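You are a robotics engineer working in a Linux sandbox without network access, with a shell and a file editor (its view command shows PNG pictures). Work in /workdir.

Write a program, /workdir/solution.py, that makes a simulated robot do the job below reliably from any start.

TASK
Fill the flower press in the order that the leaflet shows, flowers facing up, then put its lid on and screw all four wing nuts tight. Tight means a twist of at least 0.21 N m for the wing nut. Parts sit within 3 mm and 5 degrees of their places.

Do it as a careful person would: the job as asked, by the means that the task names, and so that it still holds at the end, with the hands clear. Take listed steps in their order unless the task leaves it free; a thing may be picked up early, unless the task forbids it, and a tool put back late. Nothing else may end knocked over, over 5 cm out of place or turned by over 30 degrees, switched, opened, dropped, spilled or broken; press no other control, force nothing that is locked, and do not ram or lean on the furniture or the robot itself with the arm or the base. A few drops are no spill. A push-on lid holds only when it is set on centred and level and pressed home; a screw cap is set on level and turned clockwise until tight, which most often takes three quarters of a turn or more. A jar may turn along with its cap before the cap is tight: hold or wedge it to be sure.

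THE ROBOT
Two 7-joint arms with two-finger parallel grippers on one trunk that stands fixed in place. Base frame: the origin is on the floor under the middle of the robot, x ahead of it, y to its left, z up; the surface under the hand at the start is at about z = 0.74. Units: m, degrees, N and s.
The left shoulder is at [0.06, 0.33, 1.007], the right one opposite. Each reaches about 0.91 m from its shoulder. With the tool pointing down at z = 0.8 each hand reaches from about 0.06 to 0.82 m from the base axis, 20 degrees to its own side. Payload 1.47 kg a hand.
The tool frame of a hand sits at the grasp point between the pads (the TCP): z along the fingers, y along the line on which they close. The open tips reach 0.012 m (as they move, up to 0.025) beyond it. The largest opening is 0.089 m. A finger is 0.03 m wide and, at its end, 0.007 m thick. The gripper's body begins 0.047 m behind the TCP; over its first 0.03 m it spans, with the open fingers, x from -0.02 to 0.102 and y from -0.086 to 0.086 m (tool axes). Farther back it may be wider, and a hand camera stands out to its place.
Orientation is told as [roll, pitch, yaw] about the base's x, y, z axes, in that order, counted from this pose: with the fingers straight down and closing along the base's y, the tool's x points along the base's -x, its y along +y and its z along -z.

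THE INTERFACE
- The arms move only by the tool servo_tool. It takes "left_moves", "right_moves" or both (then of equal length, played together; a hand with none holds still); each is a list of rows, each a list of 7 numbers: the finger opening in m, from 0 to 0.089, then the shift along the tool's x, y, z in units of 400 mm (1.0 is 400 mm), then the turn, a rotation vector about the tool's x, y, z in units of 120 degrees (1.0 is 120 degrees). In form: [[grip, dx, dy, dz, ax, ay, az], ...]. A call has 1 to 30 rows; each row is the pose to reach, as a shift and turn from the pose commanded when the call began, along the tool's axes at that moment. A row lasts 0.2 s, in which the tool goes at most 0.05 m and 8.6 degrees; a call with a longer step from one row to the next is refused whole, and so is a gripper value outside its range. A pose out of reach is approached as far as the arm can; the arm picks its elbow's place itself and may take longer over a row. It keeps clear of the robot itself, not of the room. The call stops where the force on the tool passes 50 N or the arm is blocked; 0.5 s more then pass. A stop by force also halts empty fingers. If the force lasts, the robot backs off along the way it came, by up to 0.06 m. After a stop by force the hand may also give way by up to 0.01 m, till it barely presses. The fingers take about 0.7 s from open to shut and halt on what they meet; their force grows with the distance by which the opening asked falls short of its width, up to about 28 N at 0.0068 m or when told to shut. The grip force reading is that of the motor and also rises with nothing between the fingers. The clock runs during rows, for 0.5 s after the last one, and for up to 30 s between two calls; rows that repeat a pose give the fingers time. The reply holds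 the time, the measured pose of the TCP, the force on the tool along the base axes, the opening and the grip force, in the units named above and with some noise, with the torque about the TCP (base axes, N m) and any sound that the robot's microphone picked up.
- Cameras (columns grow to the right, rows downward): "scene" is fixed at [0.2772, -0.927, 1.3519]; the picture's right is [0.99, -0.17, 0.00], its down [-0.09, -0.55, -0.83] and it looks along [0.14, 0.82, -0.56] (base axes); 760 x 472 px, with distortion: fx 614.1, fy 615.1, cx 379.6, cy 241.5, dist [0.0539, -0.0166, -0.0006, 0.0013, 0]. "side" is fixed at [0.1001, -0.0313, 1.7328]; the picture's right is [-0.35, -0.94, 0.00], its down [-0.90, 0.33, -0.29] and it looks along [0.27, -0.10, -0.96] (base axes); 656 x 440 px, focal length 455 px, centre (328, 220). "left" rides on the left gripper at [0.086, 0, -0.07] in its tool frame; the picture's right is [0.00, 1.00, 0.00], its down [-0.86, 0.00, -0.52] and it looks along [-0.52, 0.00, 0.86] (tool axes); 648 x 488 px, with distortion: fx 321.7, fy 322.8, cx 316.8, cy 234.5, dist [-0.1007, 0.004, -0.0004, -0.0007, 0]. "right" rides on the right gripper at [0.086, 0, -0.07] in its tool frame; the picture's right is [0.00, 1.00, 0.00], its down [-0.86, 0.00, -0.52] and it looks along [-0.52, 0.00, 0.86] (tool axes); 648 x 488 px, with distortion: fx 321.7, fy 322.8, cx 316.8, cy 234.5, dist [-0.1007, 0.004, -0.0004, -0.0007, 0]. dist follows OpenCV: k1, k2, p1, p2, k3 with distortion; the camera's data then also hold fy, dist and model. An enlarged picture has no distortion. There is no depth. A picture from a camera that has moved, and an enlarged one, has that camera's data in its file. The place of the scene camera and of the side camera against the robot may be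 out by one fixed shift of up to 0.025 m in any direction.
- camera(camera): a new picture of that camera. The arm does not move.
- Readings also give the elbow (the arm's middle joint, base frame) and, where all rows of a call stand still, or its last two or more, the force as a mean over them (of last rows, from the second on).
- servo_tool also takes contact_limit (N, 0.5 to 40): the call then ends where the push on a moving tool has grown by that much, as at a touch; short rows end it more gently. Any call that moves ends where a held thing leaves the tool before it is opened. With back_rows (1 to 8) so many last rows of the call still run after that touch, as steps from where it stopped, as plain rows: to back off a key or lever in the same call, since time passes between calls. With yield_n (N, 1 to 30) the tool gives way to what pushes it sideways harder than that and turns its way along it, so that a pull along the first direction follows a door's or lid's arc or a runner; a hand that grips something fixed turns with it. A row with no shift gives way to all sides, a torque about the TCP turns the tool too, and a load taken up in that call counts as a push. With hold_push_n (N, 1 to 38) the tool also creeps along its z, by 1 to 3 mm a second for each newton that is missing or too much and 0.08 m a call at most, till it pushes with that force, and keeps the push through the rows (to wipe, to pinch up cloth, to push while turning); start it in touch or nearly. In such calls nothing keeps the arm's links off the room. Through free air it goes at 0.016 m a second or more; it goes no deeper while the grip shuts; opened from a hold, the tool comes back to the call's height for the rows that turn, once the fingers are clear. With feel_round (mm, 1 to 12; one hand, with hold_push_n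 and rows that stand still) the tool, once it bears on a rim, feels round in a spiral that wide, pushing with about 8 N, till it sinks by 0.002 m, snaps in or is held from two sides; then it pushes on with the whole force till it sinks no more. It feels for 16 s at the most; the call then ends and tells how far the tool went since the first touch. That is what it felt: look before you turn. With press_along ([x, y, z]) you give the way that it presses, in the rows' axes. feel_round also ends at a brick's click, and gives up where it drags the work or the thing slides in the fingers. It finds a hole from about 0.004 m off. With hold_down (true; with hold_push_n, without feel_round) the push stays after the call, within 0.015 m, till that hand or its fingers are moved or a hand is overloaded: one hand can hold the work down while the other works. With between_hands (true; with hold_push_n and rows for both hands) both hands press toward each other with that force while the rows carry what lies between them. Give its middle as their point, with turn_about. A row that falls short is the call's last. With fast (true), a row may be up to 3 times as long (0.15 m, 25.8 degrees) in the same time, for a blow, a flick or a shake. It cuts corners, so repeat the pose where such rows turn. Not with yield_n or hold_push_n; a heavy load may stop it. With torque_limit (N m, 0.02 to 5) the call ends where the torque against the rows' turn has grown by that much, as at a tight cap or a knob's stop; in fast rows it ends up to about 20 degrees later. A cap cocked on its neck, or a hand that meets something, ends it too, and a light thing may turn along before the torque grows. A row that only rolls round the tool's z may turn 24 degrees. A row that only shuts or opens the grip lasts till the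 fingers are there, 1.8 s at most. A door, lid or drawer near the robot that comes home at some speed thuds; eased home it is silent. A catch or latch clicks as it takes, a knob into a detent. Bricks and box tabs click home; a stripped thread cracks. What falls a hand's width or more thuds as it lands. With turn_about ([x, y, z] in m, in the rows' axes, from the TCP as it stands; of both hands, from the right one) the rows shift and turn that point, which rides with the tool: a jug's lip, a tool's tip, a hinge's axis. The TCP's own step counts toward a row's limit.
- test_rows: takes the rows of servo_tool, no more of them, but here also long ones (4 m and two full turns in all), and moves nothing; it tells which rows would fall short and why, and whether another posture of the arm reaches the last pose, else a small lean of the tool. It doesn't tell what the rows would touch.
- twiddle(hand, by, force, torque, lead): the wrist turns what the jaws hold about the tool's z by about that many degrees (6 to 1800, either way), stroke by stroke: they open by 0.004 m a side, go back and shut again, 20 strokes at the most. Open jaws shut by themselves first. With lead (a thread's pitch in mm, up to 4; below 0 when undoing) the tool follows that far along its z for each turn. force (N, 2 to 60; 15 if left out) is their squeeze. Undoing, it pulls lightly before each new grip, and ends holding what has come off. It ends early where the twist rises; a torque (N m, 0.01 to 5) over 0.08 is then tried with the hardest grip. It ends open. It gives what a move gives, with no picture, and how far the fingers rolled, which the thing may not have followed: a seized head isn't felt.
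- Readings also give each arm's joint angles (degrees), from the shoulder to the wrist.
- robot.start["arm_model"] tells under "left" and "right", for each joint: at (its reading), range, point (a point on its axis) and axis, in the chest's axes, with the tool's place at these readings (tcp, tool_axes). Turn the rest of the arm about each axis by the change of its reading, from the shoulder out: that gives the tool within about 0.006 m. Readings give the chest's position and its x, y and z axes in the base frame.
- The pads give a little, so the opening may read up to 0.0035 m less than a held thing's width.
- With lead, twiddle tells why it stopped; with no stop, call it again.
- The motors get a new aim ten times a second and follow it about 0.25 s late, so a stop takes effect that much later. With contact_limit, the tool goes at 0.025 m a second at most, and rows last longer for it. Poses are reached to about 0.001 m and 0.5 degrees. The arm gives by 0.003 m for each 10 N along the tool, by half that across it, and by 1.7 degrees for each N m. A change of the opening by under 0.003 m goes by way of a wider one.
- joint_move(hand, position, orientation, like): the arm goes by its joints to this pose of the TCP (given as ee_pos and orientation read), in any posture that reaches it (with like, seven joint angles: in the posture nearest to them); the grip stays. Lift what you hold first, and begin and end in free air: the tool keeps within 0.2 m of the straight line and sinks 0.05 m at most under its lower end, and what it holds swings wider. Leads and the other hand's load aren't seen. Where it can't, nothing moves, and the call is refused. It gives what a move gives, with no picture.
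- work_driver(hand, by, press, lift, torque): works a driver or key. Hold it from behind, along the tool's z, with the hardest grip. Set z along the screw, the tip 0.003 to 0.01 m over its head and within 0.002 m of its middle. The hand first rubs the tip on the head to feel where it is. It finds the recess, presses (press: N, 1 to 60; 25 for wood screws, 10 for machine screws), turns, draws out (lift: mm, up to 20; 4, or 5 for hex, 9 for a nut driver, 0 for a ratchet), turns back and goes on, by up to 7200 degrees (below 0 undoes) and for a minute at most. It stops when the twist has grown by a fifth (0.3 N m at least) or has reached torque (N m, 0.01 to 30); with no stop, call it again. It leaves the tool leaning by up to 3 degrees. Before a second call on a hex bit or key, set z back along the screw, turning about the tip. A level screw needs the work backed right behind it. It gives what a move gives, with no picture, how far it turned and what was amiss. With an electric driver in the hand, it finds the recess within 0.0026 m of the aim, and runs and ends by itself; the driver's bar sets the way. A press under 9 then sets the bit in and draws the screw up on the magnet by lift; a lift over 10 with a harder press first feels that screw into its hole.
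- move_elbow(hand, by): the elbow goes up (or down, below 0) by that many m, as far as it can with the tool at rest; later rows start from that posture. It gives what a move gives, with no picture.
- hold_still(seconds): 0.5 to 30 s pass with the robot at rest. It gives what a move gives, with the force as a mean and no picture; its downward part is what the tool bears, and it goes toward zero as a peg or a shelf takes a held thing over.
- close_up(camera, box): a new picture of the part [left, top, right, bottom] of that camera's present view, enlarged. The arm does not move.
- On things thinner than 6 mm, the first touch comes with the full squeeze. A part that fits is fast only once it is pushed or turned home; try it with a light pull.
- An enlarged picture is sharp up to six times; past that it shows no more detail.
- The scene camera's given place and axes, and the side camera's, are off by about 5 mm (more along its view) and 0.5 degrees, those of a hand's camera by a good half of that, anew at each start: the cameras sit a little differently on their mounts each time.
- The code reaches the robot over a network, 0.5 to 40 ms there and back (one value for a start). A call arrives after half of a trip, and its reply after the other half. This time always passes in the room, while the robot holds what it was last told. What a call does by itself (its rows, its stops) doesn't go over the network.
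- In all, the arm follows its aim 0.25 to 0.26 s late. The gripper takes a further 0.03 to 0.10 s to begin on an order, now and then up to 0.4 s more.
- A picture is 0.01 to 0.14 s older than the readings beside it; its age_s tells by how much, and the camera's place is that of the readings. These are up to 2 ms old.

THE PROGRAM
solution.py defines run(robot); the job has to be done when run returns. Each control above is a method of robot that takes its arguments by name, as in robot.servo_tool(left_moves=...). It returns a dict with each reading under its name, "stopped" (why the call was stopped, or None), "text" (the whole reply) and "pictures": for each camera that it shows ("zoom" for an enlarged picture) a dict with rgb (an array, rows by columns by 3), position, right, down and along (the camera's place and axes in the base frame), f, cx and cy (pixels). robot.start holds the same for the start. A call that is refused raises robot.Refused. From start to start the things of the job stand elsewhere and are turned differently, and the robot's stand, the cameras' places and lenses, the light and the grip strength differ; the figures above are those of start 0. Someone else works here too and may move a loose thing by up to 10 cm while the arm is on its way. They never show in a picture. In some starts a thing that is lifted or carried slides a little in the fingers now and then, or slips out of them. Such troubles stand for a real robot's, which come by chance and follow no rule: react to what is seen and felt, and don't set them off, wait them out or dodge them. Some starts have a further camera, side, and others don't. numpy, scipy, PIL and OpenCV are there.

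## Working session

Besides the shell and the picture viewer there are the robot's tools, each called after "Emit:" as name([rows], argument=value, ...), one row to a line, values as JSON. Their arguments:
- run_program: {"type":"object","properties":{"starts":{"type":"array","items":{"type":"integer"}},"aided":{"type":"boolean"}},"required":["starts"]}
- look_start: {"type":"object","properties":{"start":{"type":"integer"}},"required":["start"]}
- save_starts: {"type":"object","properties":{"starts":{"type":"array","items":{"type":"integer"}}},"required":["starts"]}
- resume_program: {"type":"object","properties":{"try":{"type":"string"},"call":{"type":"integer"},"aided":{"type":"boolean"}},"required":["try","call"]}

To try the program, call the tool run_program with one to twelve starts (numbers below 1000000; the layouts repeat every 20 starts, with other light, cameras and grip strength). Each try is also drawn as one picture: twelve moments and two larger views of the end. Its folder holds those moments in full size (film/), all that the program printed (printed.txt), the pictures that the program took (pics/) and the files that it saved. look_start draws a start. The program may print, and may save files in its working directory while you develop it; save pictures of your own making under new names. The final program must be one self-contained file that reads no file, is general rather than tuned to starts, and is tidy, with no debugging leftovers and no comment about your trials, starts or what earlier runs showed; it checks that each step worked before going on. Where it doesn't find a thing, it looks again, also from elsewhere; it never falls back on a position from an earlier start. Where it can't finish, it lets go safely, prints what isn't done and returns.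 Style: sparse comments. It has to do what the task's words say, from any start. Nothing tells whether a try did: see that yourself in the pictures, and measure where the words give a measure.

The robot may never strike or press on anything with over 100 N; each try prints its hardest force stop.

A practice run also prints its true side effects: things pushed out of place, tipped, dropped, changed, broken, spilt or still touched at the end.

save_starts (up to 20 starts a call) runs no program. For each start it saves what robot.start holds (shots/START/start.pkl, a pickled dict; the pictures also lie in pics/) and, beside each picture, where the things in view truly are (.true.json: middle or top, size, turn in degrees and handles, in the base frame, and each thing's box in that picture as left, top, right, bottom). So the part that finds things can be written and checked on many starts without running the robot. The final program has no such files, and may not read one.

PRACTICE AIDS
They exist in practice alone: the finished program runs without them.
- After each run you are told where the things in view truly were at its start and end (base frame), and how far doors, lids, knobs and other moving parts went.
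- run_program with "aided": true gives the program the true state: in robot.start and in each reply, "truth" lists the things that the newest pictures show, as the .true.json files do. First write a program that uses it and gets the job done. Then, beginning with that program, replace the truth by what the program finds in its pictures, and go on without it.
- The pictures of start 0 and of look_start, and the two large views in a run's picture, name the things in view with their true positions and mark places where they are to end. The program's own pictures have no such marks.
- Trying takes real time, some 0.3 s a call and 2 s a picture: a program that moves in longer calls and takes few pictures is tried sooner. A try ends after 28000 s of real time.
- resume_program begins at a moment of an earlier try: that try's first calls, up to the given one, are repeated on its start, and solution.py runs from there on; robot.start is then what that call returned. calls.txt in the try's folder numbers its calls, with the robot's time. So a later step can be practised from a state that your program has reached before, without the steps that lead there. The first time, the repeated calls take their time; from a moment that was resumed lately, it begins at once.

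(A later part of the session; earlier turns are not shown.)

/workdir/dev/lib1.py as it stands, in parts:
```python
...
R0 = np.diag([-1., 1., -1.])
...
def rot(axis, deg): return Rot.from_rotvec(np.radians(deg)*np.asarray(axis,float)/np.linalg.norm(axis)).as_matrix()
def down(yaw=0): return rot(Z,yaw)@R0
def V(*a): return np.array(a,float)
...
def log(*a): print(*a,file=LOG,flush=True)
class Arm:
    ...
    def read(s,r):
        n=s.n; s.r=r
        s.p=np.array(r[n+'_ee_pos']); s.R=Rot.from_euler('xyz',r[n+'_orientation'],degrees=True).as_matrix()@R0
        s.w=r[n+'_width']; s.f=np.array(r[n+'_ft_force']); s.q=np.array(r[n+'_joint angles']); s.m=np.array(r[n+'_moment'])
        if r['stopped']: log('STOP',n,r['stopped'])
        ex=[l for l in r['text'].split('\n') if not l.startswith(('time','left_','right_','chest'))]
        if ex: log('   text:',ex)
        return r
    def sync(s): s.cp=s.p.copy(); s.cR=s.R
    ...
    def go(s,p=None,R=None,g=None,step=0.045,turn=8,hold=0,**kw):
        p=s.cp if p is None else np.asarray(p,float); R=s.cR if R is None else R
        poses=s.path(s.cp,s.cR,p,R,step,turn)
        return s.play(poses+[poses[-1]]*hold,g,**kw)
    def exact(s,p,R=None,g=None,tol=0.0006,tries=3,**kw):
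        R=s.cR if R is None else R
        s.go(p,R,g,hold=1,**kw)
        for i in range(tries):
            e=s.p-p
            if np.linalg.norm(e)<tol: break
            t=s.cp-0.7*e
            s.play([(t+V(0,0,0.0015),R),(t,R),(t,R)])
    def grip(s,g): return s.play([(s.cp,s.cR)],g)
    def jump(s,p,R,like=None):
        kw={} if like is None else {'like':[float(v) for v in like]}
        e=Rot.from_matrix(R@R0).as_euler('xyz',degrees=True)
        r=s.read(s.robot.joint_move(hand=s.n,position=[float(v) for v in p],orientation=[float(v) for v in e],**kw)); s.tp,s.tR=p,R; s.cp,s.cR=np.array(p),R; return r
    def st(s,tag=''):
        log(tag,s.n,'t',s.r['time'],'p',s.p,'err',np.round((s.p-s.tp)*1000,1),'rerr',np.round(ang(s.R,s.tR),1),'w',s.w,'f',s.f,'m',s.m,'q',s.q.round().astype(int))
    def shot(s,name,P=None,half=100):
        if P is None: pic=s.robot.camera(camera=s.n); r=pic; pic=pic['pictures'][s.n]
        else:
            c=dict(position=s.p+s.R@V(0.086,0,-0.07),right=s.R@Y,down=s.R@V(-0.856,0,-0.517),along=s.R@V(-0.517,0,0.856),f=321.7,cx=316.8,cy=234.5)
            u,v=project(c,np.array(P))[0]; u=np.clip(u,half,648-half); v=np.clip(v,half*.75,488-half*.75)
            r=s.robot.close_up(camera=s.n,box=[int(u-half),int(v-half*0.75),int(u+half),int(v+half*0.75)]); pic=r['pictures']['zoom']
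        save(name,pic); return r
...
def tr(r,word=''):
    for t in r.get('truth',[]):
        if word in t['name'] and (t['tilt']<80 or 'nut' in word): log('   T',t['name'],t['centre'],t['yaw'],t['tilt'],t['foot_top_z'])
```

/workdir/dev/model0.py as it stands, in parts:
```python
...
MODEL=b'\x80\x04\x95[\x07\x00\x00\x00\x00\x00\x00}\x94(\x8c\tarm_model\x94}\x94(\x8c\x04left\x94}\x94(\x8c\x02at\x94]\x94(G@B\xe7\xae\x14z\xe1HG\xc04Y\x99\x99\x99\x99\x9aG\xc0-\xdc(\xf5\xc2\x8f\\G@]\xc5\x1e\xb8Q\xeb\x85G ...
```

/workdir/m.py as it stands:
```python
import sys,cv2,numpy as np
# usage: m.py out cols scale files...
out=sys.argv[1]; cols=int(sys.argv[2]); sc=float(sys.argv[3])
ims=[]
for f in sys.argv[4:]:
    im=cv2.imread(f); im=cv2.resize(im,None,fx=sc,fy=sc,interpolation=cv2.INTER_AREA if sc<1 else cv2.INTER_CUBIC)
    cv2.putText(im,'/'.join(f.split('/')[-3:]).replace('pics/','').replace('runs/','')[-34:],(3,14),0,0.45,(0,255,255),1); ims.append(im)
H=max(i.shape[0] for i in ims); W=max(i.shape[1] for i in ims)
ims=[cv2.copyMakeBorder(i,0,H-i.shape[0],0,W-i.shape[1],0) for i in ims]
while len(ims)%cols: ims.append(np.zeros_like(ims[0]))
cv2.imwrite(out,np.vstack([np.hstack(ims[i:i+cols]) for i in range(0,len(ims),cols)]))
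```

```bash
cd /workdir; sed -i "s/if not l.startswith(('time','left_','right_','chest'))/if not l.startswith(('time','left_','right_','chest','left joints','right joints'))/" dev/lib1.py; cd runs/007_start0; grep -v "joints allow" log.txt | cut -c1-170; tail -3 calls.txt; python3 ../../m.py ../../v/a.png 4 0.6 lid[0-3].png nut[0-3].png
```

```text
jump right t 186.1 p [ 0.5    -0.016   0.9574] err [0.  1.  0.4] rerr 0.1 w 0.0181 f [ 0.   0.1 -1. ] m [0.   0.04 0.01] q [ 46  14 -12 101   3  65 123]
at lid right t 192.1 p [ 0.4997 -0.0172  0.7825] err [-0.   0.1 -0. ] rerr 0.1 w 0.0403 f [ 0.8 -0.3 -0.3] m [-0.01 -0.01 -0.02] q [ 44  28  -9 112   7  40 121]
shut right t 193.2 p [ 0.4996 -0.0172  0.7826] err [-0.1  0.1  0.1] rerr 0.1 w 0.0181 f [ 0.7 -0.6  0.7] m [-0.02  0.01 -0.02] q [ 44  28  -9 112   7  40 121]
up right t 194.5 p [ 0.4994 -0.0177  0.8525] err [-0.3 -0.4 -0. ] rerr 0.1 w 0.0181 f [ 0.5 -1.3 -1.7] m [ 0.05 -0.03 -0.02] q [ 45  21 -10 110   5  50 122]
over right t 200.1 p [ 0.4796 -0.1848  0.8263] err [-0.   0.4 -0.3] rerr 0.1 w 0.0181 f [-0.6  0.7 -2.2] m [ 0.01 -0.02 -0.01] q [ 35   8 -16 133   3  39 107]
STOP right stopped in row 12 (right hand): the force on the tool changed by as much as was asked; the commanded pose now lies on the row's line, as far along as the tool 
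down right t 203.2 p [ 0.4802 -0.1849  0.8066] err [0.2 0.3 4. ] rerr 0.1 w 0.0181 f [-0.9 -0.6 -1.3] m [-0.01  0.01  0.  ] q [ 35  11 -16 134   5  36 106]
   T flower press lid [0.48, -0.184, 0.784] -90.0 0 [0.771, 0.797]
   T corrugated card [0.48, -0.184, 0.768] -89.0 0 [0.766, 0.77]
   T pansy blotter [0.48, -0.186, 0.761] -91.0 0 [0.76, 0.762]
   T corrugated card [0.48, -0.187, 0.764] -90.0 0 [0.762, 0.766]
   T fern blotter [0.48, -0.183, 0.766] -91.0 0 [0.764, 0.768]
   T corrugated card [0.48, -0.187, 0.758] -90.0 0 [0.757, 0.76]
   T marigold blotter [0.48, -0.183, 0.771] -90.0 0 [0.769, 0.772]
   T flower press lid [0.48, -0.184, 0.784] -90.0 0 [0.771, 0.797]
   T wing nut [0.484, -0.317, 0.756] 111.0 0 [0.748, 0.765]
   T wing nut [0.605, -0.035, 0.756] -135.0 0 [0.748, 0.765]
   T wing nut [0.356, 0.052, 0.756] -106.0 0 [0.748, 0.765]
   T wing nut [0.419, -0.291, 0.756] 136.0 0 [0.748, 0.765]
   T flower press base [0.48, -0.185, 0.768] -90.0 0 [0.748, 0.788]
   T flower press drawing board [0.47, -0.185, 0.75] -90.0 0 [0.74, 0.76]
   T flower press leaflet [0.771, -0.114, 0.873] -92.0 0 [0.74, 1.005]
nut over right t 207.2 p [ 0.4195 -0.2923  0.8972] err [ 0.5 -1.3 -0.8] rerr 0.4 w 0.0205 f [-0.5  0.5  0.2] m [ 0.   -0.01 -0.03] q [ 30 -17 -24 145  -8  50  57]
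at nut right t 212.8 p [ 0.4185 -0.2914  0.7811] err [-0.4 -0.3 -0. ] rerr 0.1 w 0.0205 f [0.3 0.  0.7] m [-0.02 -0.01 -0.01] q [ 31   2 -25 152   2  27  49]
shut right t 214.0 p [ 0.419  -0.2913  0.7814] err [ 0.1 -0.2  0.3] rerr 0.1 w 0.0028 f [-0.4  1.3  1.9] m [ 0.01 -0.01  0.  ] q [ 31   2 -25 151   2  27  49]
up right t 215.5 p [ 0.4191 -0.2915  0.8406] err [ 0.2 -0.4 -0.5] rerr 0.0 w 0.0028 f [ 0.  -0.3  0.4] m [-0.01  0.    0.04] q [ 30  -9 -24 149  -6  39  55]
   T wing nut [0.484, -0.317, 0.756] 111.0 0 [0.748, 0.765]
   T wing nut [0.605, -0.035, 0.756] -135.0 0 [0.748, 0.765]
   T wing nut [0.356, 0.052, 0.756] -106.0 0 [0.748, 0.765]
   T wing nut [0.419, -0.291, 0.816] 136.0 0 [0.807, 0.824]
over bolt right t 217.1 p [ 0.4264 -0.2388  0.8508] err [ 0.4  0.2 -0.2] rerr 0.4 w 0.0028 f [-0.5  0.   0.4] m [0.   0.01 0.02] q [ 36  -7 -22 146  -4  41  22]
at bolt right t 219.5 p [ 0.4261 -0.2386  0.8231] err [ 0.1 -0.1  0.1] rerr 0.2 w 0.0028 f [ 0.5  0.2 -0.3] m [ 0.01  0.02 -0.01] q [ 36  -3 -23 147  -2  36  20]
   T wing nut [0.484, -0.317, 0.756] 111.0 0 [0.748, 0.765]
   T wing nut [0.605, -0.035, 0.756] -135.0 0 [0.748, 0.765]
   T wing nut [0.356, 0.052, 0.756] -106.0 0 [0.748, 0.765]
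   T wing nut [0.426, -0.239, 0.798] 175.0 0 [0.79, 0.807]
real 67.49545359611511
159 218.4 s servo_tool
160 219.5 s servo_tool
161 219.5 s close_up
```

View /workdir/v/a.png

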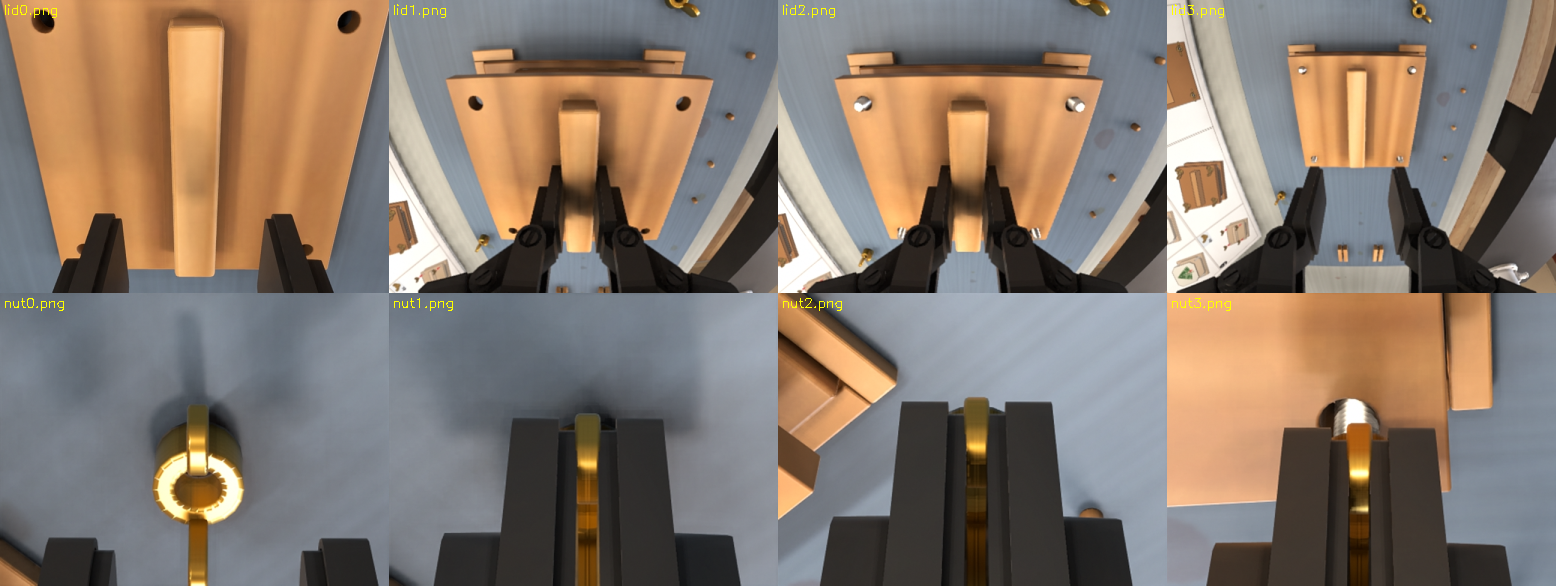

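```bash
cd /workdir
cat > dev/e5.py <<'E'
TIP=0.023
def run(robot):
    t0=time.time(); s0=robot.start
    tr(s0,'nut')
    M=pickle.loads(MODEL)
    L,R=Arm(robot,'left',M),Arm(robot,'right',M)
    b=V(0.426,-0.239,0.788)
    def nut():
        r=R.shot('n%d'%int(R.r['time']),b,60)
        for t in r['truth']:
            if 'nut' in t['name'] and np.hypot(*(V(*t['centre'])-b)[:2])<0.02: log('    nut',t)
    R.go(R=down(175+100),turn=20)
    R.go(R.cp+V(0,0,-0.008),step=0.001,contact_limit=3); R.st('touch'); nut()
    def turn(a,dz=0,**kw):
        n=int(np.ceil(abs(a)/22.5)); p,Q=R.cp,R.cR
        rows=[[R.g,0,0,dz*(i+1)/n/0.4,0,0,a*(i+1)/n/120] for i in range(n)]
        r=R.read(robot.servo_tool(right_moves=rows,**kw))
        R.cp=p+V(0,0,-dz); R.cR=Q@rot(Z,a); R.tp,R.tR=R.cp,R.cR
        if r['stopped'] or 'hold_push_n' in kw: R.sync(); R.cp[:2]=p[:2]
        return r
    for i in range(16):
        r=turn(180,0.0005,torque_limit=0.12,**({'hold_push_n':4} if i<2 else {})); R.st('turn %d'%i)
        if i<3 or r['stopped']: nut()
        if r['stopped']: break
        R.grip(0.038); turn(-180); R.grip(0); R.st('regrip')
    for i in range(8):
        turn(4); R.st('more')
        if abs(R.m[2])>0.3: break
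    nut()
    log('real',time.time()-t0)
E
cat dev/model0.py dev/kin.py dev/lib1.py dev/e5.py > solution.py
```

```text
(no output)
```

Emit:
resume_program(try="007_start0", call=161, aided=true)

```text
start 0: the program ran to its end; ended at 310 s after 65 calls; force stops 0; side effects: press nut d is still touched; picture: runs/008_start0/film.png
truly, at the start (base frame, m): corrugated card middle [0.36, 0.14, 0.808], turned -90.0 degrees; pansy blotter middle [0.514, -0.36, 0.808], turned -90.0 degrees; corrugated card middle [0.435, 0.14, 0.808], turned -90.0 degrees; fern blotter middle [0.439, -0.5, 0.808], turned -90.0 degrees; corrugated card middle [0.51, 0.14, 0.808], turned -90.0 degrees; marigold blotter middle [0.364, -0.375, 0.808], turned -90.0 degrees; flower press lid middle [0.5, -0.017, 0.76], turned -90.0 degrees; wing nut middle [0.484, -0.317, 0.756], turned 111.0 degrees; wing nut middle [0.605, -0.035, 0.756], turned -135.0 degrees; wing nut middle [0.356, 0.052, 0.756], turned -106.0 degrees; wing nut middle [0.419, -0.291, 0.756], turned 136.0 degrees; flower press base middle [0.48, -0.185, 0.768], turned -90.0 degrees; flower press drawing board middle [0.47, -0.185, 0.75], turned -90.0 degrees
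truly, at the end (base frame, m): pansy blotter middle [0.48, -0.185, 0.762], turned -92.0 degrees; corrugated card middle [0.48, -0.186, 0.765], turned -90.0 degrees; fern blotter middle [0.479, -0.185, 0.768], turned -93.0 degrees; corrugated card middle [0.48, -0.186, 0.759], turned -90.0 degrees; marigold blotter middle [0.479, -0.185, 0.773], turned -92.0 degrees; flower press lid middle [0.48, -0.186, 0.787], turned -90.0 degrees; wing nut middle [0.484, -0.317, 0.756], turned 111.0 degrees; wing nut middle [0.605, -0.035, 0.756], turned -135.0 degrees; wing nut middle [0.356, 0.052, 0.756], turned -106.0 degrees; wing nut middle [0.426, -0.237, 0.789], turned -139.0 degrees; flower press base middle [0.48, -0.185, 0.768], turned -91.0 degrees; flower press drawing board middle [0.47, -0.185, 0.75], turned -90.0 degrees; flower press leaflet middle [0.771, -0.114, 0.873], turned -92.0 degrees
```

```bash
cd /workdir/runs/008_start0; cut -c1-260 log.txt
```

```text
   T wing nut [0.484, -0.317, 0.756] 111.0 0 [0.748, 0.765]
   T wing nut [0.605, -0.035, 0.756] -135.0 0 [0.748, 0.765]
   T wing nut [0.356, 0.052, 0.756] -106.0 0 [0.748, 0.765]
   T wing nut [0.426, -0.239, 0.798] 175.0 0 [0.79, 0.807]
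   text: ['5.34 times; it has an f, cx and cy of its own']
   text: ['5.34 times; it has an f, cx and cy of its own']
STOP right stopped in row 4 (right hand): the force on the tool changed by as much as was asked; the commanded pose now lies on the row's line, as far along as the tool got
   text: ["stopped in row 4 (right hand): the force on the tool changed by as much as was asked; the commanded pose now lies on the row's line, as far along as the tool got"]
touch right t 222.5 p [ 0.4262 -0.2383  0.8199] err [0.2 0.3 5. ] rerr 0.2 w 0.0028 f [ 1.9  0.3 -0.5] m [ 0.05 -0.01  0.  ] q [ 38  -3 -24 147  -2  35 -80]
    nut {'name': 'wing nut', 'centre': [0.426, -0.238, 0.795], 'size': [0.03, 0.013, 0.017], 'yaw': -85.0, 'tilt': 0, 'foot_top_z': [0.786, 0.803]}
turn 0 right t 224.9 p [ 0.4261 -0.2382  0.8193] err [-0.1  0.1 -0.1] rerr 0.2 w 0.0028 f [ 1.1 -2.   4.3] m [0.02 0.03 0.04] q [ 29  -2 -15 147  -1  35 100]
    nut {'name': 'wing nut', 'centre': [0.426, -0.238, 0.794], 'size': [0.03, 0.013, 0.017], 'yaw': 95.0, 'tilt': 0, 'foot_top_z': [0.786, 0.803]}
regrip right t 229.8 p [ 0.4263 -0.2384  0.8194] err [ 0.1 -0.1  0.1] rerr 0.1 w 0.0027 f [ 0.2 -0.1  2.6] m [ 0.03 -0.01  0.02] q [ 30  -2 -16 147  -1  35 -80]
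turn 1 right t 232.2 p [ 0.4263 -0.2388  0.8189] err [ 0.1 -0.5  0.1] rerr 0.1 w 0.0027 f [ 0.7 -0.7  3.3] m [0.01 0.02 0.03] q [ 23  -2  -9 147  -1  35 100]
    nut {'name': 'wing nut', 'centre': [0.426, -0.238, 0.794], 'size': [0.03, 0.013, 0.017], 'yaw': -85.0, 'tilt': 0, 'foot_top_z': [0.785, 0.802]}
regrip right t 237.0 p [ 0.4265 -0.2377  0.8185] err [ 0.3  0.7 -0.4] rerr 0.3 w 0.0027 f [ 0.  -0.9  2.1] m [ 0.05 -0.01  0.02] q [ 25  -2 -11 147  -1  35 -80]
turn 2 right t 239.1 p [ 0.4261 -0.2386  0.8181] err [-0.2 -0.3 -0.2] rerr 0.5 w 0.0027 f [ 0.3 -3.   3.8] m [-0.01 -0.01  0.05] q [ 19  -2  -5 147   0  35 100]
    nut {'name': 'wing nut', 'centre': [0.426, -0.238, 0.793], 'size': [0.03, 0.013, 0.017], 'yaw': 95.0, 'tilt': 0, 'foot_top_z': [0.785, 0.802]}
regrip right t 244.0 p [ 0.4263 -0.2387  0.818 ] err [ 0.1 -0.4 -0.3] rerr 0.4 w 0.0028 f [ 0.2 -0.4  3. ] m [ 0.04 -0.01  0.01] q [ 21  -2  -7 147   0  35 -81]
turn 3 right t 246.1 p [ 0.4261 -0.2379  0.8176] err [-0.1  0.4 -0.2] rerr 0.2 w 0.0028 f [1.  0.7 3.6] m [-0.01  0.    0.04] q [ 16  -2  -1 147   0  34 100]
regrip right t 250.9 p [ 0.4261 -0.2378  0.8175] err [-0.1  0.5 -0.3] rerr 0.3 w 0.0028 f [ 1.6 -0.8  2.8] m [ 0.09 -0.03 -0.06] q [ 18  -2  -4 147   0  35 -80]
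turn 4 right t 253.0 p [ 0.4264 -0.2388  0.8173] err [ 0.2 -0.5  0. ] rerr 0.3 w 0.0028 f [-0.5 -0.6  4. ] m [ 0.04 -0.03  0.03] q [ 13  -2   1 147   0  35  99]
regrip right t 257.1 p [ 0.426  -0.2383  0.8171] err [-0.2  0.   0. ] rerr 0.3 w 0.003 f [-0.3  1.   2.6] m [ 0.01 -0.01  0.02] q [ 15  -2  -1 147   0  34 -81]
turn 5 right t 259.2 p [ 0.426  -0.2384  0.8166] err [-0.2 -0.1  0. ] rerr 0.1 w 0.003 f [ 2.  -2.3  4.6] m [0.02 0.   0.04] q [ 11  -2   3 147   0  34  99]
regrip right t 264.0 p [ 0.4261 -0.2377  0.8168] err [-0.   0.6  0.2] rerr 0.5 w 0.0027 f [-0.4 -0.1  3.9] m [0.04 0.   0.01] q [ 14  -2   0 147   0  35 -81]
turn 6 right t 266.1 p [ 0.4261 -0.2389  0.8159] err [-0.  -0.6 -0.2] rerr 0.2 w 0.0027 f [ 0.9 -3.8  3.1] m [-0.02  0.    0.03] q [ 10  -2   4 147   0  34  99]
regrip right t 270.9 p [ 0.427  -0.2377  0.8164] err [0.9 0.7 0.4] rerr 0.1 w 0.0028 f [-0.2  0.3  3.4] m [0.01 0.   0.  ] q [ 12  -2   2 147   0  34 -81]
turn 7 right t 273.0 p [ 0.4265 -0.2387  0.816 ] err [ 0.4 -0.3  0.5] rerr 0.6 w 0.0028 f [ 0.2 -0.6  2.7] m [0.01 0.   0.07] q [  9  -2   5 147   0  34  99]
regrip right t 277.1 p [ 0.4265 -0.2378  0.8159] err [0.4 0.7 0.6] rerr 0.2 w 0.0027 f [-0.6 -0.3  3. ] m [-0.02 -0.01 -0.01] q [ 12  -2   2 147   0  34 -81]
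turn 8 right t 279.2 p [ 0.4264 -0.2384  0.8154] err [0.3 0.1 0.6] rerr 0.2 w 0.0027 f [ 1.8 -0.9  2.6] m [0.   0.   0.04] q [  8  -2   6 147   0  34  99]
regrip right t 283.6 p [ 0.426  -0.2381  0.8155] err [-0.   0.4  0.9] rerr 0.2 w 0.0031 f [-1.8  0.   3.1] m [-0.03 -0.03 -0.02] q [ 11  -2   4 147   0  34 -81]
turn 9 right t 285.7 p [ 0.4261 -0.2385  0.815 ] err [ 0.1 -0.   0.9] rerr 0.1 w 0.0031 f [-0.5 -1.3  3.7] m [-0.03  0.03  0.04] q [  8  -2   6 147   0  34  99]
regrip right t 290.5 p [ 0.4271 -0.2382  0.8145] err [1.  0.2 0.3] rerr 0.3 w 0.0027 f [ 0.8 -0.6  3.2] m [0.03 0.01 0.03] q [ 10  -2   4 147   0  34 -81]
turn 10 right t 292.6 p [ 0.4263 -0.2379  0.814 ] err [0.2 0.5 0.3] rerr 0.2 w 0.0027 f [ 2.3 -2.2  3.2] m [ 0.01 -0.02  0.01] q [  7  -1   7 147   0  34 100]
regrip right t 297.0 p [ 0.4262 -0.2377  0.814 ] err [0.2 0.6 0.5] rerr 0.2 w 0.0027 f [-0.4  0.   3.6] m [ 0.   -0.03  0.03] q [ 10  -1   4 147   0  34 -81]
turn 11 right t 299.1 p [ 0.4262 -0.2379  0.8135] err [0.2 0.4 0.5] rerr 0.3 w 0.0027 f [2.6 0.6 0.6] m [-0.01 -0.04  0.05] q [  7  -1   7 148   0  34  99]
regrip right t 303.5 p [ 0.4262 -0.2385  0.8138] err [ 0.3 -0.1  0.9] rerr 0.2 w 0.0028 f [ 0.  -0.9  4.2] m [0.01 0.01 0.05] q [  9  -2   5 148   0  34 -81]
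STOP right stopped in row 3 (right hand): the torque grew by the amount asked; the commanded pose is now the measured one
   text: ['stopped in row 3 (right hand): the torque grew by the amount asked; the commanded pose is now the measured one']
turn 12 right t 304.5 p [ 0.426  -0.2385  0.8137] err [ 0.1 -0.1  1.3] rerr 156.9 w 0.0028 f [ 0.5  0.  -0.4] m [-0.02  0.01 -0.05] q [  9  -2   5 148   0  34 -58]
    nut {'name': 'wing nut', 'centre': [0.426, -0.238, 0.789], 'size': [0.03, 0.013, 0.017], 'yaw': -108.0, 'tilt': 0, 'foot_top_z': [0.78, 0.797]}
more right t 305.2 p [ 0.4259 -0.2384  0.8137] err [ 0. -0.  0.] rerr 0.4 w 0.0028 f [ 0.2 -0.1 -0.1] m [ 0.03 -0.03  0.18] q [  9  -2   5 148   0  34 -54]
more right t 305.9 p [ 0.4258 -0.2383  0.8137] err [-0.1  0.1  0. ] rerr 0.3 w 0.0028 f [-0.4  0.6  0. ] m [0.01 0.01 0.14] q [  9  -2   5 148   0  34 -50]
more right t 306.6 p [ 0.4259 -0.2385  0.8137] err [ 0.  -0.1  0. ] rerr 0.5 w 0.0028 f [ 0.4  2.7 -0.7] m [0.   0.03 0.2 ] q [  9  -2   5 148   0  34 -46]
more right t 307.3 p [ 0.4258 -0.2384  0.8137] err [-0.1 -0.   0. ] rerr 0.3 w 0.0028 f [-0.4  1.1 -0.2] m [0.04 0.04 0.15] q [  9  -2   5 148   0  34 -42]
more right t 308.1 p [ 0.4258 -0.2384  0.8137] err [-0.1 -0.   0. ] rerr 0.5 w 0.0031 f [ 0.4  1.  -0.1] m [-0.02  0.03  0.22] q [  9  -1   6 148   0  34 -38]
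more right t 308.8 p [ 0.4259 -0.2384  0.8137] err [ 0. -0.  0.] rerr 0.4 w 0.0031 f [-3.8  0.4  0.4] m [ 0.06 -0.01  0.24] q [  9  -1   6 147   0  34 -34]
more right t 309.5 p [ 0.4259 -0.2382  0.8137] err [0.  0.2 0. ] rerr 0.7 w 0.0031 f [-0.2  0.6  0. ] m [ 0.07 -0.01  0.21] q [  9  -1   6 147   0  34 -30]
more right t 310.2 p [ 0.426  -0.2378  0.8138] err [0.1 0.6 0.1] rerr 0.6 w 0.0031 f [-0.3  0.6  0.1] m [0.02 0.01 0.29] q [  8  -1   6 147   0  34 -26]
    nut {'name': 'wing nut', 'centre': [0.426, -0.237, 0.789], 'size': [0.03, 0.013, 0.017], 'yaw': -139.0, 'tilt': 0, 'foot_top_z': [0.78, 0.797]}
real 182.73305678367615
```

```bash
cd /workdir/runs/008_start0; ls . film | tr '\n' ' '; python3 -c "
import cv2
im=cv2.imread('film.png'); print(im.shape)
cv2.imwrite('../../v/a.png',im[im.shape[0]*3//5-60:])"
```

```text
.: calls.txt film film.png log.txt n222.pkl n222.png n224.pkl n224.png n232.pkl n232.png n239.pkl n239.png n304.pkl n304.png n310.pkl n310.png pics printed.txt solution.py  film: 00_178s.png 01_189s.png 02_199s.png 03_210s.png 04_221s.png 05_234s.png 06_246s.png 07_259s.png 08_273s.png 09_289s.png 10_305s.png 11_310s.png (1000, 1280, 3)
```

View /workdir/v/a.png

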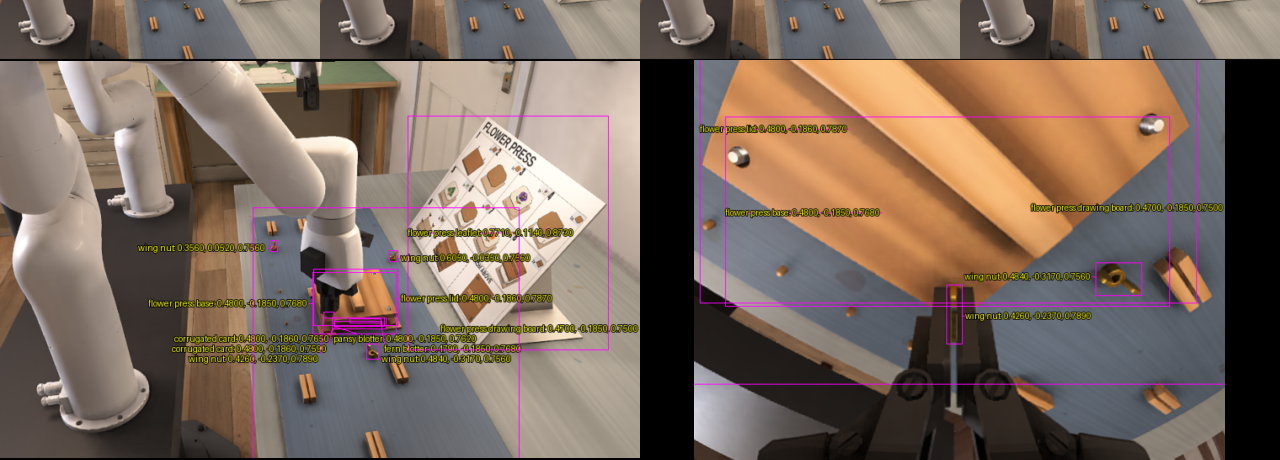

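```bash
cd /workdir
cat > dev/e6.py <<'E'
TIP=0.023
def run(robot):
    t0=time.time(); s0=robot.start
    def stack(r,tag):
        log('  S',tag,' | '.join('%s %d,%d,%d y%d t%d'%(t['name'].split()[-1][:4],*np.round((V(*t['centre'])-V(0.48,-0.185,0.757))*1000),t['yaw'],t['tilt']) for t in r['truth'] if np.hypot(t['centre'][0]-0.48,t['centre'][1]+0.185)<0.09 and 'board' not in t['name']))
    stack(s0,'start')
    M=pickle.loads(MODEL)
    L,R=Arm(robot,'left',M),Arm(robot,'right',M)
    L.jump(V(0.45,0.1,1.05),R0,[40,0,0,100,0,70,-140])
    def look(tag): stack(robot.camera(camera='scene'),tag)
    def turn(a,dz=0,regrip=False,**kw):
        n=int(np.ceil(abs(a)/22.5)); p,Q=R.cp,R.cR
        rows=[]; a0=0
        if regrip:
            a0=-180
            rows=[[0.038,0,0,0,0,0,0]]+[[0.038,0,0,0,0,0,-22.5*(i+1)/120] for i in range(8)]+[[0,0,0,0,0,0,-1.5]]
        rows+=[[0,0,0,dz*(i+1)/n/0.4,0,0,(a0+a*(i+1)/n)/120] for i in range(n)]
        r=R.read(robot.servo_tool(right_moves=rows,**kw)); R.g=0
        R.cp=p+V(0,0,-dz); R.cR=Q@rot(Z,a+a0); R.tp,R.tR=R.cp,R.cR
        if r['stopped'] or 'hold_push_n' in kw: R.sync(); R.cp[:2]=p[:2]
        return r
    def yaw(): return np.degrees(np.arctan2(-R.R[1,0],-R.R[0,0]))
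    B=[V(0.426,-0.239,0.788),V(0.534,-0.131,0.788),V(0.534,-0.239,0.788),V(0.426,-0.131,0.788)]
    N=[None,(V(0.484,-0.317,0.748),111),(V(0.605,-0.035,0.748),225),(V(0.356,0.052,0.748),254)]
    state=[]
    def spin(y):
        d=(y-yaw()+180)%360-180
        return down(y)
    for b,n in zip(B,N):
        if n:
            R.go(n[0]+V(0,0,0.12),down(200),g=0.02); R.go(n[0]+V(0,0,0.06),down(n[1]))
            R.exact(n[0]+V(0,0,0.0095+TIP),step=0.01); R.grip(0); R.st('shut')
            R.go(R.cp+V(0,0,0.07),step=0.02); R.go(b+V(0,0,0.04+TIP),down(200)); R.go(R=down(275),turn=20)
            R.exact(b+V(0,0,0.012+TIP),step=0.01)
        else: R.go(R=down(275),turn=20)
        R.go(R.cp+V(0,0,-0.008),step=0.001,contact_limit=3); R.st('touch')
        turn(180,0.0005,torque_limit=0.12,hold_push_n=4); R.st('first')
        for i in range(9 if n is None else 14):
            r=turn(180,0.0005,True,torque_limit=0.12); R.st('turn %d'%i)
            if r['stopped']: break
        state.append((R.p[2],yaw())); R.grip(0.02); R.go(R.cp+V(0,0,0.05)); look('down')
        R.go(R=down(200),turn=20)
    for rnd in range(2):
      for k,b in enumerate(B):
        z,y=state[k]; y=190+(y-190)%180 if (y-190)%180<110 else 190+(y-190)%180-180
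        R.go(V(b[0],b[1],z+0.04),down(y),g=0.02); R.go(V(b[0],b[1],z),step=0.015); R.grip(0); R.st('take')
        for i in range(4):
            r=turn(150 if i==0 else 180,0.0004,i>0,torque_limit=0.3); R.st('tight')
            if r['stopped']: break
        for i in range(3):
            turn(3); R.st('more')
        state[k]=(R.p[2],yaw()); R.grip(0.02); R.go(R.cp+V(0,0,0.05)); look('tight'); R.go(R=down(200),turn=20)
    log('real',time.time()-t0)
E
sed -i "s/        if ex: log/        ex=[l for l in ex if not l.startswith('stopped') and 'times;' not in l]\n        if ex: log/; s/log('STOP',n,r\['stopped'\])/log('STOP',n,r['stopped'][:90])/" dev/lib1.py
cat dev/model0.py dev/kin.py dev/lib1.py dev/e6.py > solution.py
```

```text
(no output)
```

Emit:
resume_program(try="007_start0", call=161, aided=true)

```text
start 0: the program crashed; ended at 481 s after 94 calls; force stops 0; side effects: press nut c is still touched; picture: runs/009_start0/film.png
truly, at the start (base frame, m): corrugated card middle [0.36, 0.14, 0.808], turned -90.0 degrees; pansy blotter middle [0.514, -0.36, 0.808], turned -90.0 degrees; corrugated card middle [0.435, 0.14, 0.808], turned -90.0 degrees; fern blotter middle [0.439, -0.5, 0.808], turned -90.0 degrees; corrugated card middle [0.51, 0.14, 0.808], turned -90.0 degrees; marigold blotter middle [0.364, -0.375, 0.808], turned -90.0 degrees; flower press lid middle [0.5, -0.017, 0.76], turned -90.0 degrees; wing nut middle [0.484, -0.317, 0.756], turned 111.0 degrees; wing nut middle [0.605, -0.035, 0.756], turned -135.0 degrees; wing nut middle [0.356, 0.052, 0.756], turned -106.0 degrees; wing nut middle [0.419, -0.291, 0.756], turned 136.0 degrees; flower press base middle [0.48, -0.185, 0.768], turned -90.0 degrees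; flower press drawing board middle [0.47, -0.185, 0.75], turned -90.0 degrees
truly, at the end (base frame, m): corrugated card middle [0.481, -0.187, 0.769], turned -90.0 degrees; pansy blotter middle [0.481, -0.186, 0.761], turned -91.0 degrees; corrugated card middle [0.481, -0.187, 0.763], turned -89.0 degrees; fern blotter middle [0.481, -0.186, 0.766], turned -92.0 degrees; corrugated card middle [0.481, -0.187, 0.758], turned -89.0 degrees; flower press lid middle [0.481, -0.186, 0.785], turned -89.0 degrees; wing nut middle [0.573, -0.103, 0.753], turned 113.0 degrees; wing nut middle [0.534, -0.239, 0.789], turned -69.0 degrees; wing nut middle [0.283, -0.13, 0.831], turned -128.0 degrees; wing nut middle [0.428, -0.239, 0.79], turned -85.0 degrees; flower press drawing board middle [0.47, -0.185, 0.75], turned -90.0 degrees; flower press base middle [0.481, -0.186, 0.768], turned -90.0 degrees; flower press leaflet middle [0.771, -0.114, 0.873], turned -92.0 degrees
Traceback (most recent call last):
  File "solution.py", line 149, in run
    R.exact(b+V(0,0,0.012+TIP),step=0.01)
    ~~~~~~~^^^^^^^^^^^^^^^^^^^^^^^^^^^^^^
  File "solution.py", line 88, in exact
    s.play([(t+V(0,0,0.0015),R),(t,R),(t,R)])
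    ~~~~~~^^^^^^^^^^^^^^^^^^^^^^^^^^^^^^^^^^^
  File "solution.py", line 65, in play
    r=s.read(s.robot.servo_tool(**{s.n+'_moves':rows},**kw)); s.cp,s.cR=np.array(part[-1][0]),part[-1][1]
             ~~~~~~~~~~~~~~~~~~^^^^^^^^^^^^^^^^^^^^^^^^^^^^
Refused: row 1 steps farther than a row can; nothing moved
```

```bash
cd /workdir/runs/009_start0; grep -v "^turn [1-7] " log.txt | sed -E 's/ right t / /; s/err \[[^]]*\] rerr [0-9.]+ //; s/q \[.* (-?[0-9]+)\]/q7 \1/; s/ +/ /g; s/p \[ ?[-0-9.]+ [-0-9.]+ /z [/' | cut -c1-260
```

```text
 S start blot 0,-1,4 y-91 t0 | card 0,-2,7 y-90 t1 | blot 0,2,9 y-91 t1 | card 0,-2,1 y-90 t0 | lid 0,1,27 y-90 t1 | nut -54,-54,41 y175 t0 | base 0,0,11 y-90 t0
STOP right stopped in row 5 (right hand): the force on the tool changed by as much as was asked; the 
touch 224.1 z [0.8199] w 0.0028 f [ 1.4 -0.6 -0.1] m [0.07 0.02 0.02] q7 -80
first 226.5 z [0.8194] w 0.0028 f [-0.8 -1.1 3.2] m [-0.02 0.02 0.03] q7 100
turn 0 231.9 z [0.8185] w 0.0028 f [-0.1 -0.5 2.8] m [-0.01 0.06 0.04] q7 100
turn 8 274.5 z [0.8144] w 0.0028 f [-0.2 -0.4 3.4] m [0.03 0.01 0.02] q7 99
 S down card 0,-2,11 y-91 t0 | blot -1,-1,4 y-91 t0 | card 0,-2,6 y-90 t0 | blot -1,-1,9 y-93 t0 | card 0,-2,1 y-90 t0 | lid -1,-1,27 y-90 t0 | nut -54,-54,33 y-85 t0 | base -1,-1,11 y-90 t0
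shut 287.9 z [0.7816] w 0.0027 f [-0.5 -0.4 1.3] m [-0.02 -0.03 0.02] q7 67
STOP right stopped in row 4 (right hand): the force on the tool changed by as much as was asked; the 
touch 299.4 z [0.8212] w 0.0027 f [-0.7 0.5 0. ] m [-0.01 0.02 0.02] q7 -70
first 301.8 z [0.8211] w 0.0027 f [ 0. -1.3 3.5] m [-0.06 0.05 -0.01] q7 102
turn 0 307.5 z [0.818 ] w 0.0 f [-0.3 0. 1.3] m [-0.01 0.01 -0.02] q7 101
turn 8 350.2 z [0.8145] w 0.0 f [0.2 0.8 0.8] m [-0.04 0.04 -0.01] q7 102
turn 9 355.3 z [0.8135] w 0.0 f [-0.7 0.1 -0.4] m [ 0. -0.01 -0.02] q7 101
turn 10 360.2 z [0.8126] w 0.0 f [ 0.7 0.1 -0.6] m [ 0.01 -0.03 -0.04] q7 101
turn 11 365.9 z [0.8129] w 0.0 f [ 0.5 -0.1 0.7] m [ 0.01 -0.03 0.02] q7 101
turn 12 371.2 z [0.8124] w 0.0 f [ 0.3 -0.2 0. ] m [ 0.01 0.03 -0.02] q7 101
turn 13 376.6 z [0.8122] w 0.0 f [-0.3 1. 0.2] m [ 0.01 0.01 -0.01] q7 101
 S down card 0,-2,11 y-91 t0 | blot -1,-1,4 y-92 t0 | card 0,-2,6 y-90 t0 | blot -1,-1,9 y-93 t0 | card 0,-2,1 y-90 t0 | lid -1,-1,27 y-90 t0 | nut -54,-53,33 y-85 t0 | base -1,0,11 y-90 t0
shut 388.3 z [0.7817] w 0.0031 f [-0.2 -0.5 2.1] m [ 0. -0.03 0. ] q7 -16
STOP right stopped in row 5 (right hand): the force on the tool changed by as much as was asked; the 
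touch 399.1 z [0.8217] w 0.0031 f [0. 0.4 0.9] m [-0.01 0. 0.02] q7 -84
first 401.4 z [0.8199] w 0.0031 f [-3.1 0.8 3.4] m [-0.04 0.02 0.04] q7 90
turn 0 407.1 z [0.819 ] w 0.0031 f [-0.7 3.8 2.1] m [ 0.07 -0.01 0.02] q7 90
turn 8 450.7 z [0.8143] w 0.0031 f [0.8 3.3 2.9] m [-0.06 -0.02 0.04] q7 90
turn 9 456.0 z [0.8144] w 0.0031 f [0.5 2. 2.7] m [0. 0. 0.] q7 90
STOP right stopped in row 18 (right hand): the torque grew by the amount asked; the commanded pose is
turn 10 461.6 z [0.8139] w 0.0031 f [-0.1 2.1 1.8] m [-0.03 -0.01 -0.06] q7 86
 S down card 1,-2,12 y-90 t0 | blot 1,-1,4 y-91 t0 | card 1,-2,6 y-89 t0 | blot 1,-1,9 y-92 t0 | card 1,-2,1 y-89 t0 | lid 1,-1,28 y-89 t0 | nut 54,-54,32 y-80 t0 | nut -52,-54,33 y-85 t0 | base 1,-1,11 y-90 t0
 text: ['right hand out of reach, approached as far as the arm can: row 2 (row 2: the arm would meet the other arm; short by 0.004 m and 4.0 degrees)']
shut 475.3 z [0.7825] w 0.0029 f [0. 0.4 0. ] m [-0.01 0.01 0.04] q7 24
 text: ['right hand out of reach, approached as far as the arm can: row 4 (row 4: the arm would meet the other arm; short by 0.014 m and 0.0 degrees)']
```

```bash
cd /workdir
cat > dev/e7.py <<'E'
TIP=0.023
def run(robot):
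    t0=time.time(); s0=robot.start
    def stack(r,tag):
        log('  S',tag,' | '.join('%s %d,%d,%d y%d t%d'%(t['name'].split()[-1][:4],*np.round((V(*t['centre'])-V(0.48,-0.185,0.757))*1000),t['yaw'],t['tilt']) for t in sorted(r['truth'],key=lambda t:t['centre'][2]) if np.hypot(t['centre'][0]-0.48,t['centre'][1]+0.185)<0.09 and 'board' not in t['name']))
    M=pickle.loads(MODEL)
    L,R=Arm(robot,'left',M),Arm(robot,'right',M)
    def look(tag): stack(robot.camera(camera='scene'),tag)
    for i in range(7):
        look(i); robot.hold_still(seconds=0.5 if i<3 else 8)
    b=V(0.426,-0.239,0.788)
    for d in ((0.001,0),(0,0.0015),(-0.002,0),(0.002,-0.002),(0,-0.0035)):
        p=b+V(*d,0.012+TIP)
        R.exact(p,step=0.01); 
        R.go(R.cp+V(0,0,-0.008),step=0.001,contact_limit=3); R.st('touch %s'%(d,))
        r=R.read(robot.servo_tool(right_moves=[[0,0,0,0,0,0,0]]*2,hold_push_n=4,feel_round=4)); R.sync(); R.st('felt'); look('')
        R.go(R.cp+V(0,0,0.006),step=0.002)
    log('real',time.time()-t0)
E
cat dev/model0.py dev/kin.py dev/lib1.py dev/e7.py > solution.py
```

```text
(no output)
```

Emit:
resume_program(try="007_start0", call=161, aided=true)

```text
start 0: the program ran to its end; ended at 339 s after 46 calls; force stops 0; side effects: press nut d is still touched; picture: runs/010_start0/film.png
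truly, at the start (base frame, m): corrugated card middle [0.36, 0.14, 0.808], turned -90.0 degrees; pansy blotter middle [0.514, -0.36, 0.808], turned -90.0 degrees; corrugated card middle [0.435, 0.14, 0.808], turned -90.0 degrees; fern blotter middle [0.439, -0.5, 0.808], turned -90.0 degrees; corrugated card middle [0.51, 0.14, 0.808], turned -90.0 degrees; marigold blotter middle [0.364, -0.375, 0.808], turned -90.0 degrees; flower press lid middle [0.5, -0.017, 0.76], turned -90.0 degrees; wing nut middle [0.484, -0.317, 0.756], turned 111.0 degrees; wing nut middle [0.605, -0.035, 0.756], turned -135.0 degrees; wing nut middle [0.356, 0.052, 0.756], turned -106.0 degrees; wing nut middle [0.419, -0.291, 0.756], turned 136.0 degrees; flower press base middle [0.48, -0.185, 0.768], turned -90.0 degrees; flower press drawing board middle [0.47, -0.185, 0.75], turned -90.0 degrees
truly, at the end (base frame, m): corrugated card middle [0.479, -0.186, 0.768], turned -91.0 degrees; pansy blotter middle [0.478, -0.186, 0.761], turned -93.0 degrees; corrugated card middle [0.479, -0.187, 0.763], turned -91.0 degrees; fern blotter middle [0.478, -0.185, 0.766], turned -93.0 degrees; corrugated card middle [0.479, -0.187, 0.758], turned -91.0 degrees; flower press lid middle [0.479, -0.185, 0.784], turned -89.0 degrees; wing nut middle [0.483, -0.317, 0.756], turned 111.0 degrees; wing nut middle [0.604, -0.036, 0.756], turned -135.0 degrees; wing nut middle [0.355, 0.052, 0.756], turned -106.0 degrees; wing nut middle [0.426, -0.239, 0.801], turned 177.0 degrees; flower press base middle [0.479, -0.186, 0.768], turned -90.0 degrees; flower press drawing board middle [0.469, -0.185, 0.75], turned -90.0 degrees; flower press leaflet middle [0.771, -0.114, 0.873], turned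 -92.0 degrees
```

```bash
cd /workdir/runs/010_start0; cat log.txt | sed -E 's/ right t / /; s/err \[[^]]*\] rerr [0-9.]+ //; s/q \[.* (-?[0-9]+)\]/q7 \1/; s/ +/ /g' | grep -v "STOP right stopped in row" | cut -c1-300
```

```text
 S 0 card 0,-2,1 y-90 t0 | blot 0,-1,4 y-91 t0 | card 0,-2,7 y-90 t1 | blot 0,2,9 y-91 t1 | base 0,0,11 y-90 t0 | lid 0,1,27 y-90 t1 | nut -54,-54,41 y175 t0
 S 1 card 0,-2,1 y-90 t0 | blot 0,-1,4 y-91 t0 | card 0,-2,7 y-90 t0 | blot 0,2,9 y-91 t0 | base 0,0,11 y-90 t0 | lid 0,1,27 y-90 t0 | nut -54,-54,41 y175 t0
 S 2 card 0,-2,1 y-90 t0 | blot 0,-1,4 y-91 t0 | card 0,-2,7 y-90 t1 | blot 0,2,9 y-91 t1 | base 0,0,11 y-90 t0 | lid 0,1,27 y-90 t1 | nut -54,-54,41 y175 t0
 S 3 card 0,-2,1 y-90 t0 | blot 0,-1,4 y-91 t0 | card 0,-2,7 y-90 t1 | blot 0,2,9 y-91 t1 | base 0,0,11 y-90 t0 | lid 0,1,27 y-90 t1 | nut -54,-54,41 y175 t0
 S 4 card 0,-2,1 y-90 t0 | blot 0,-1,4 y-91 t0 | card 0,-2,7 y-90 t0 | blot 0,2,9 y-91 t0 | base 0,0,11 y-90 t0 | lid 1,1,27 y-90 t0 | nut -54,-54,41 y175 t0
 S 5 card 0,-2,1 y-90 t0 | blot 0,-1,4 y-91 t0 | card 0,-2,7 y-90 t0 | blot 0,2,9 y-91 t0 | base 0,0,11 y-90 t0 | lid 1,1,27 y-90 t0 | nut -54,-54,41 y175 t0
 S 6 card 0,-2,1 y-90 t0 | blot 0,-1,4 y-91 t0 | card 0,-2,6 y-90 t0 | blot 0,2,9 y-91 t0 | base 0,0,11 y-90 t0 | lid 1,1,27 y-90 t0 | nut -54,-54,41 y175 t0
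touch (0.001, 0) 260.4 p [ 0.4265 -0.2388 0.8198] w 0.0028 f [ 0.3 -1.2 -0.2] m [ 0.03 -0.09 -0.02] q7 20
 text: ['the right tool went since the first touch: [-0.0001, -0.0001, 0.0]']
felt 264.8 p [ 0.4264 -0.2389 0.8198] w 0.0028 f [ 0.9 1.8 -0.4] m [ 0.05 -0.03 0.01] q7 19
 S card 0,-3,1 y-90 t0 | blot -1,-2,4 y-91 t0 | card -1,-3,6 y-90 t0 | blot -1,1,9 y-91 t0 | base -1,-1,11 y-90 t0 | lid 0,0,27 y-90 t0 | nut -54,-54,38 y175 t0
touch (0, 0.0015) 268.7 p [ 0.4261 -0.2374 0.8199] w 0.0028 f [ 1.3 1. -0.6] m [ 0.02 -0.02 0. ] q7 19
 text: ['the right tool went since the first touch: [0.0009, -0.0011, -0.0002]']
felt 285.6 p [ 0.4272 -0.2388 0.8196] w 0.0028 f [ 0.2 -1. 4.3] m [-0.06 0.07 -0.02] q7 16
 S card 0,-1,1 y-90 t0 | blot 0,1,4 y-91 t0 | card 1,0,6 y-90 t0 | blot 0,2,9 y-91 t0 | base 0,0,11 y-90 t0 | lid 0,1,27 y-90 t0 | nut -53,-53,38 y177 t0
touch (-0.002, 0) 293.1 p [ 0.4249 -0.239 0.8201] w 0.0028 f [-0.6 0.4 0.3] m [-0.03 0.03 0.04] q7 16
 text: ['the right tool went since the first touch: [0.0017, 0.0004, -0.0002]']
felt 310.2 p [ 0.4267 -0.2384 0.8197] w 0.0028 f [-4.4 5.3 6.2] m [ 0.13 0.18 -0.02] q7 16
 S card -1,-1,1 y-91 t0 | blot -1,0,4 y-93 t0 | card 0,-1,6 y-92 t0 | blot -1,1,9 y-93 t0 | card -1,0,11 y-91 t0 | base 0,0,11 y-90 t0 | lid -1,1,27 y-90 t0 | nut -52,-53,38 y178 t2
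touch (0.002, -0.002) 316.0 p [ 0.4283 -0.2411 0.8209] w 0.0028 f [0.8 0.5 0.4] m [-0.01 -0.01 0.04] q7 16
 text: ['the right tool went since the first touch: [-0.0028, 0.0018, -0.0014]']
felt 323.9 p [ 0.4257 -0.2393 0.8193] w 0.0028 f [0.2 0. 0.8] m [-0.06 0.01 0.03] q7 16
 S card 0,-3,1 y-91 t0 | blot -1,-2,4 y-93 t0 | card 0,-3,6 y-92 t0 | blot -1,-1,9 y-93 t0 | base 0,-1,11 y-90 t0 | lid -1,-1,27 y-90 t0 | nut -54,-54,38 y177 t0
touch (0, -0.0035) 328.8 p [ 0.4261 -0.2424 0.8209] w 0.0028 f [-0.3 0.1 0.5] m [ 0.01 -0.01 -0.01] q7 16
 text: ['the right tool went since the first touch: [-0.0016, 0.0032, -0.0014]']
felt 337.8 p [ 0.4245 -0.2391 0.8195] w 0.0028 f [-0.1 0. 0.6] m [ 0. -0.03 0. ] q7 16
 S card -1,-3,1 y-91 t0 | blot -2,-2,4 y-93 t0 | card -1,-3,6 y-92 t0 | blot -2,-1,9 y-93 t0 | base -1,-1,11 y-90 t0 | lid -2,-1,27 y-90 t0 | nut -54,-54,38 y177 t0
real 285.3843059539795
```

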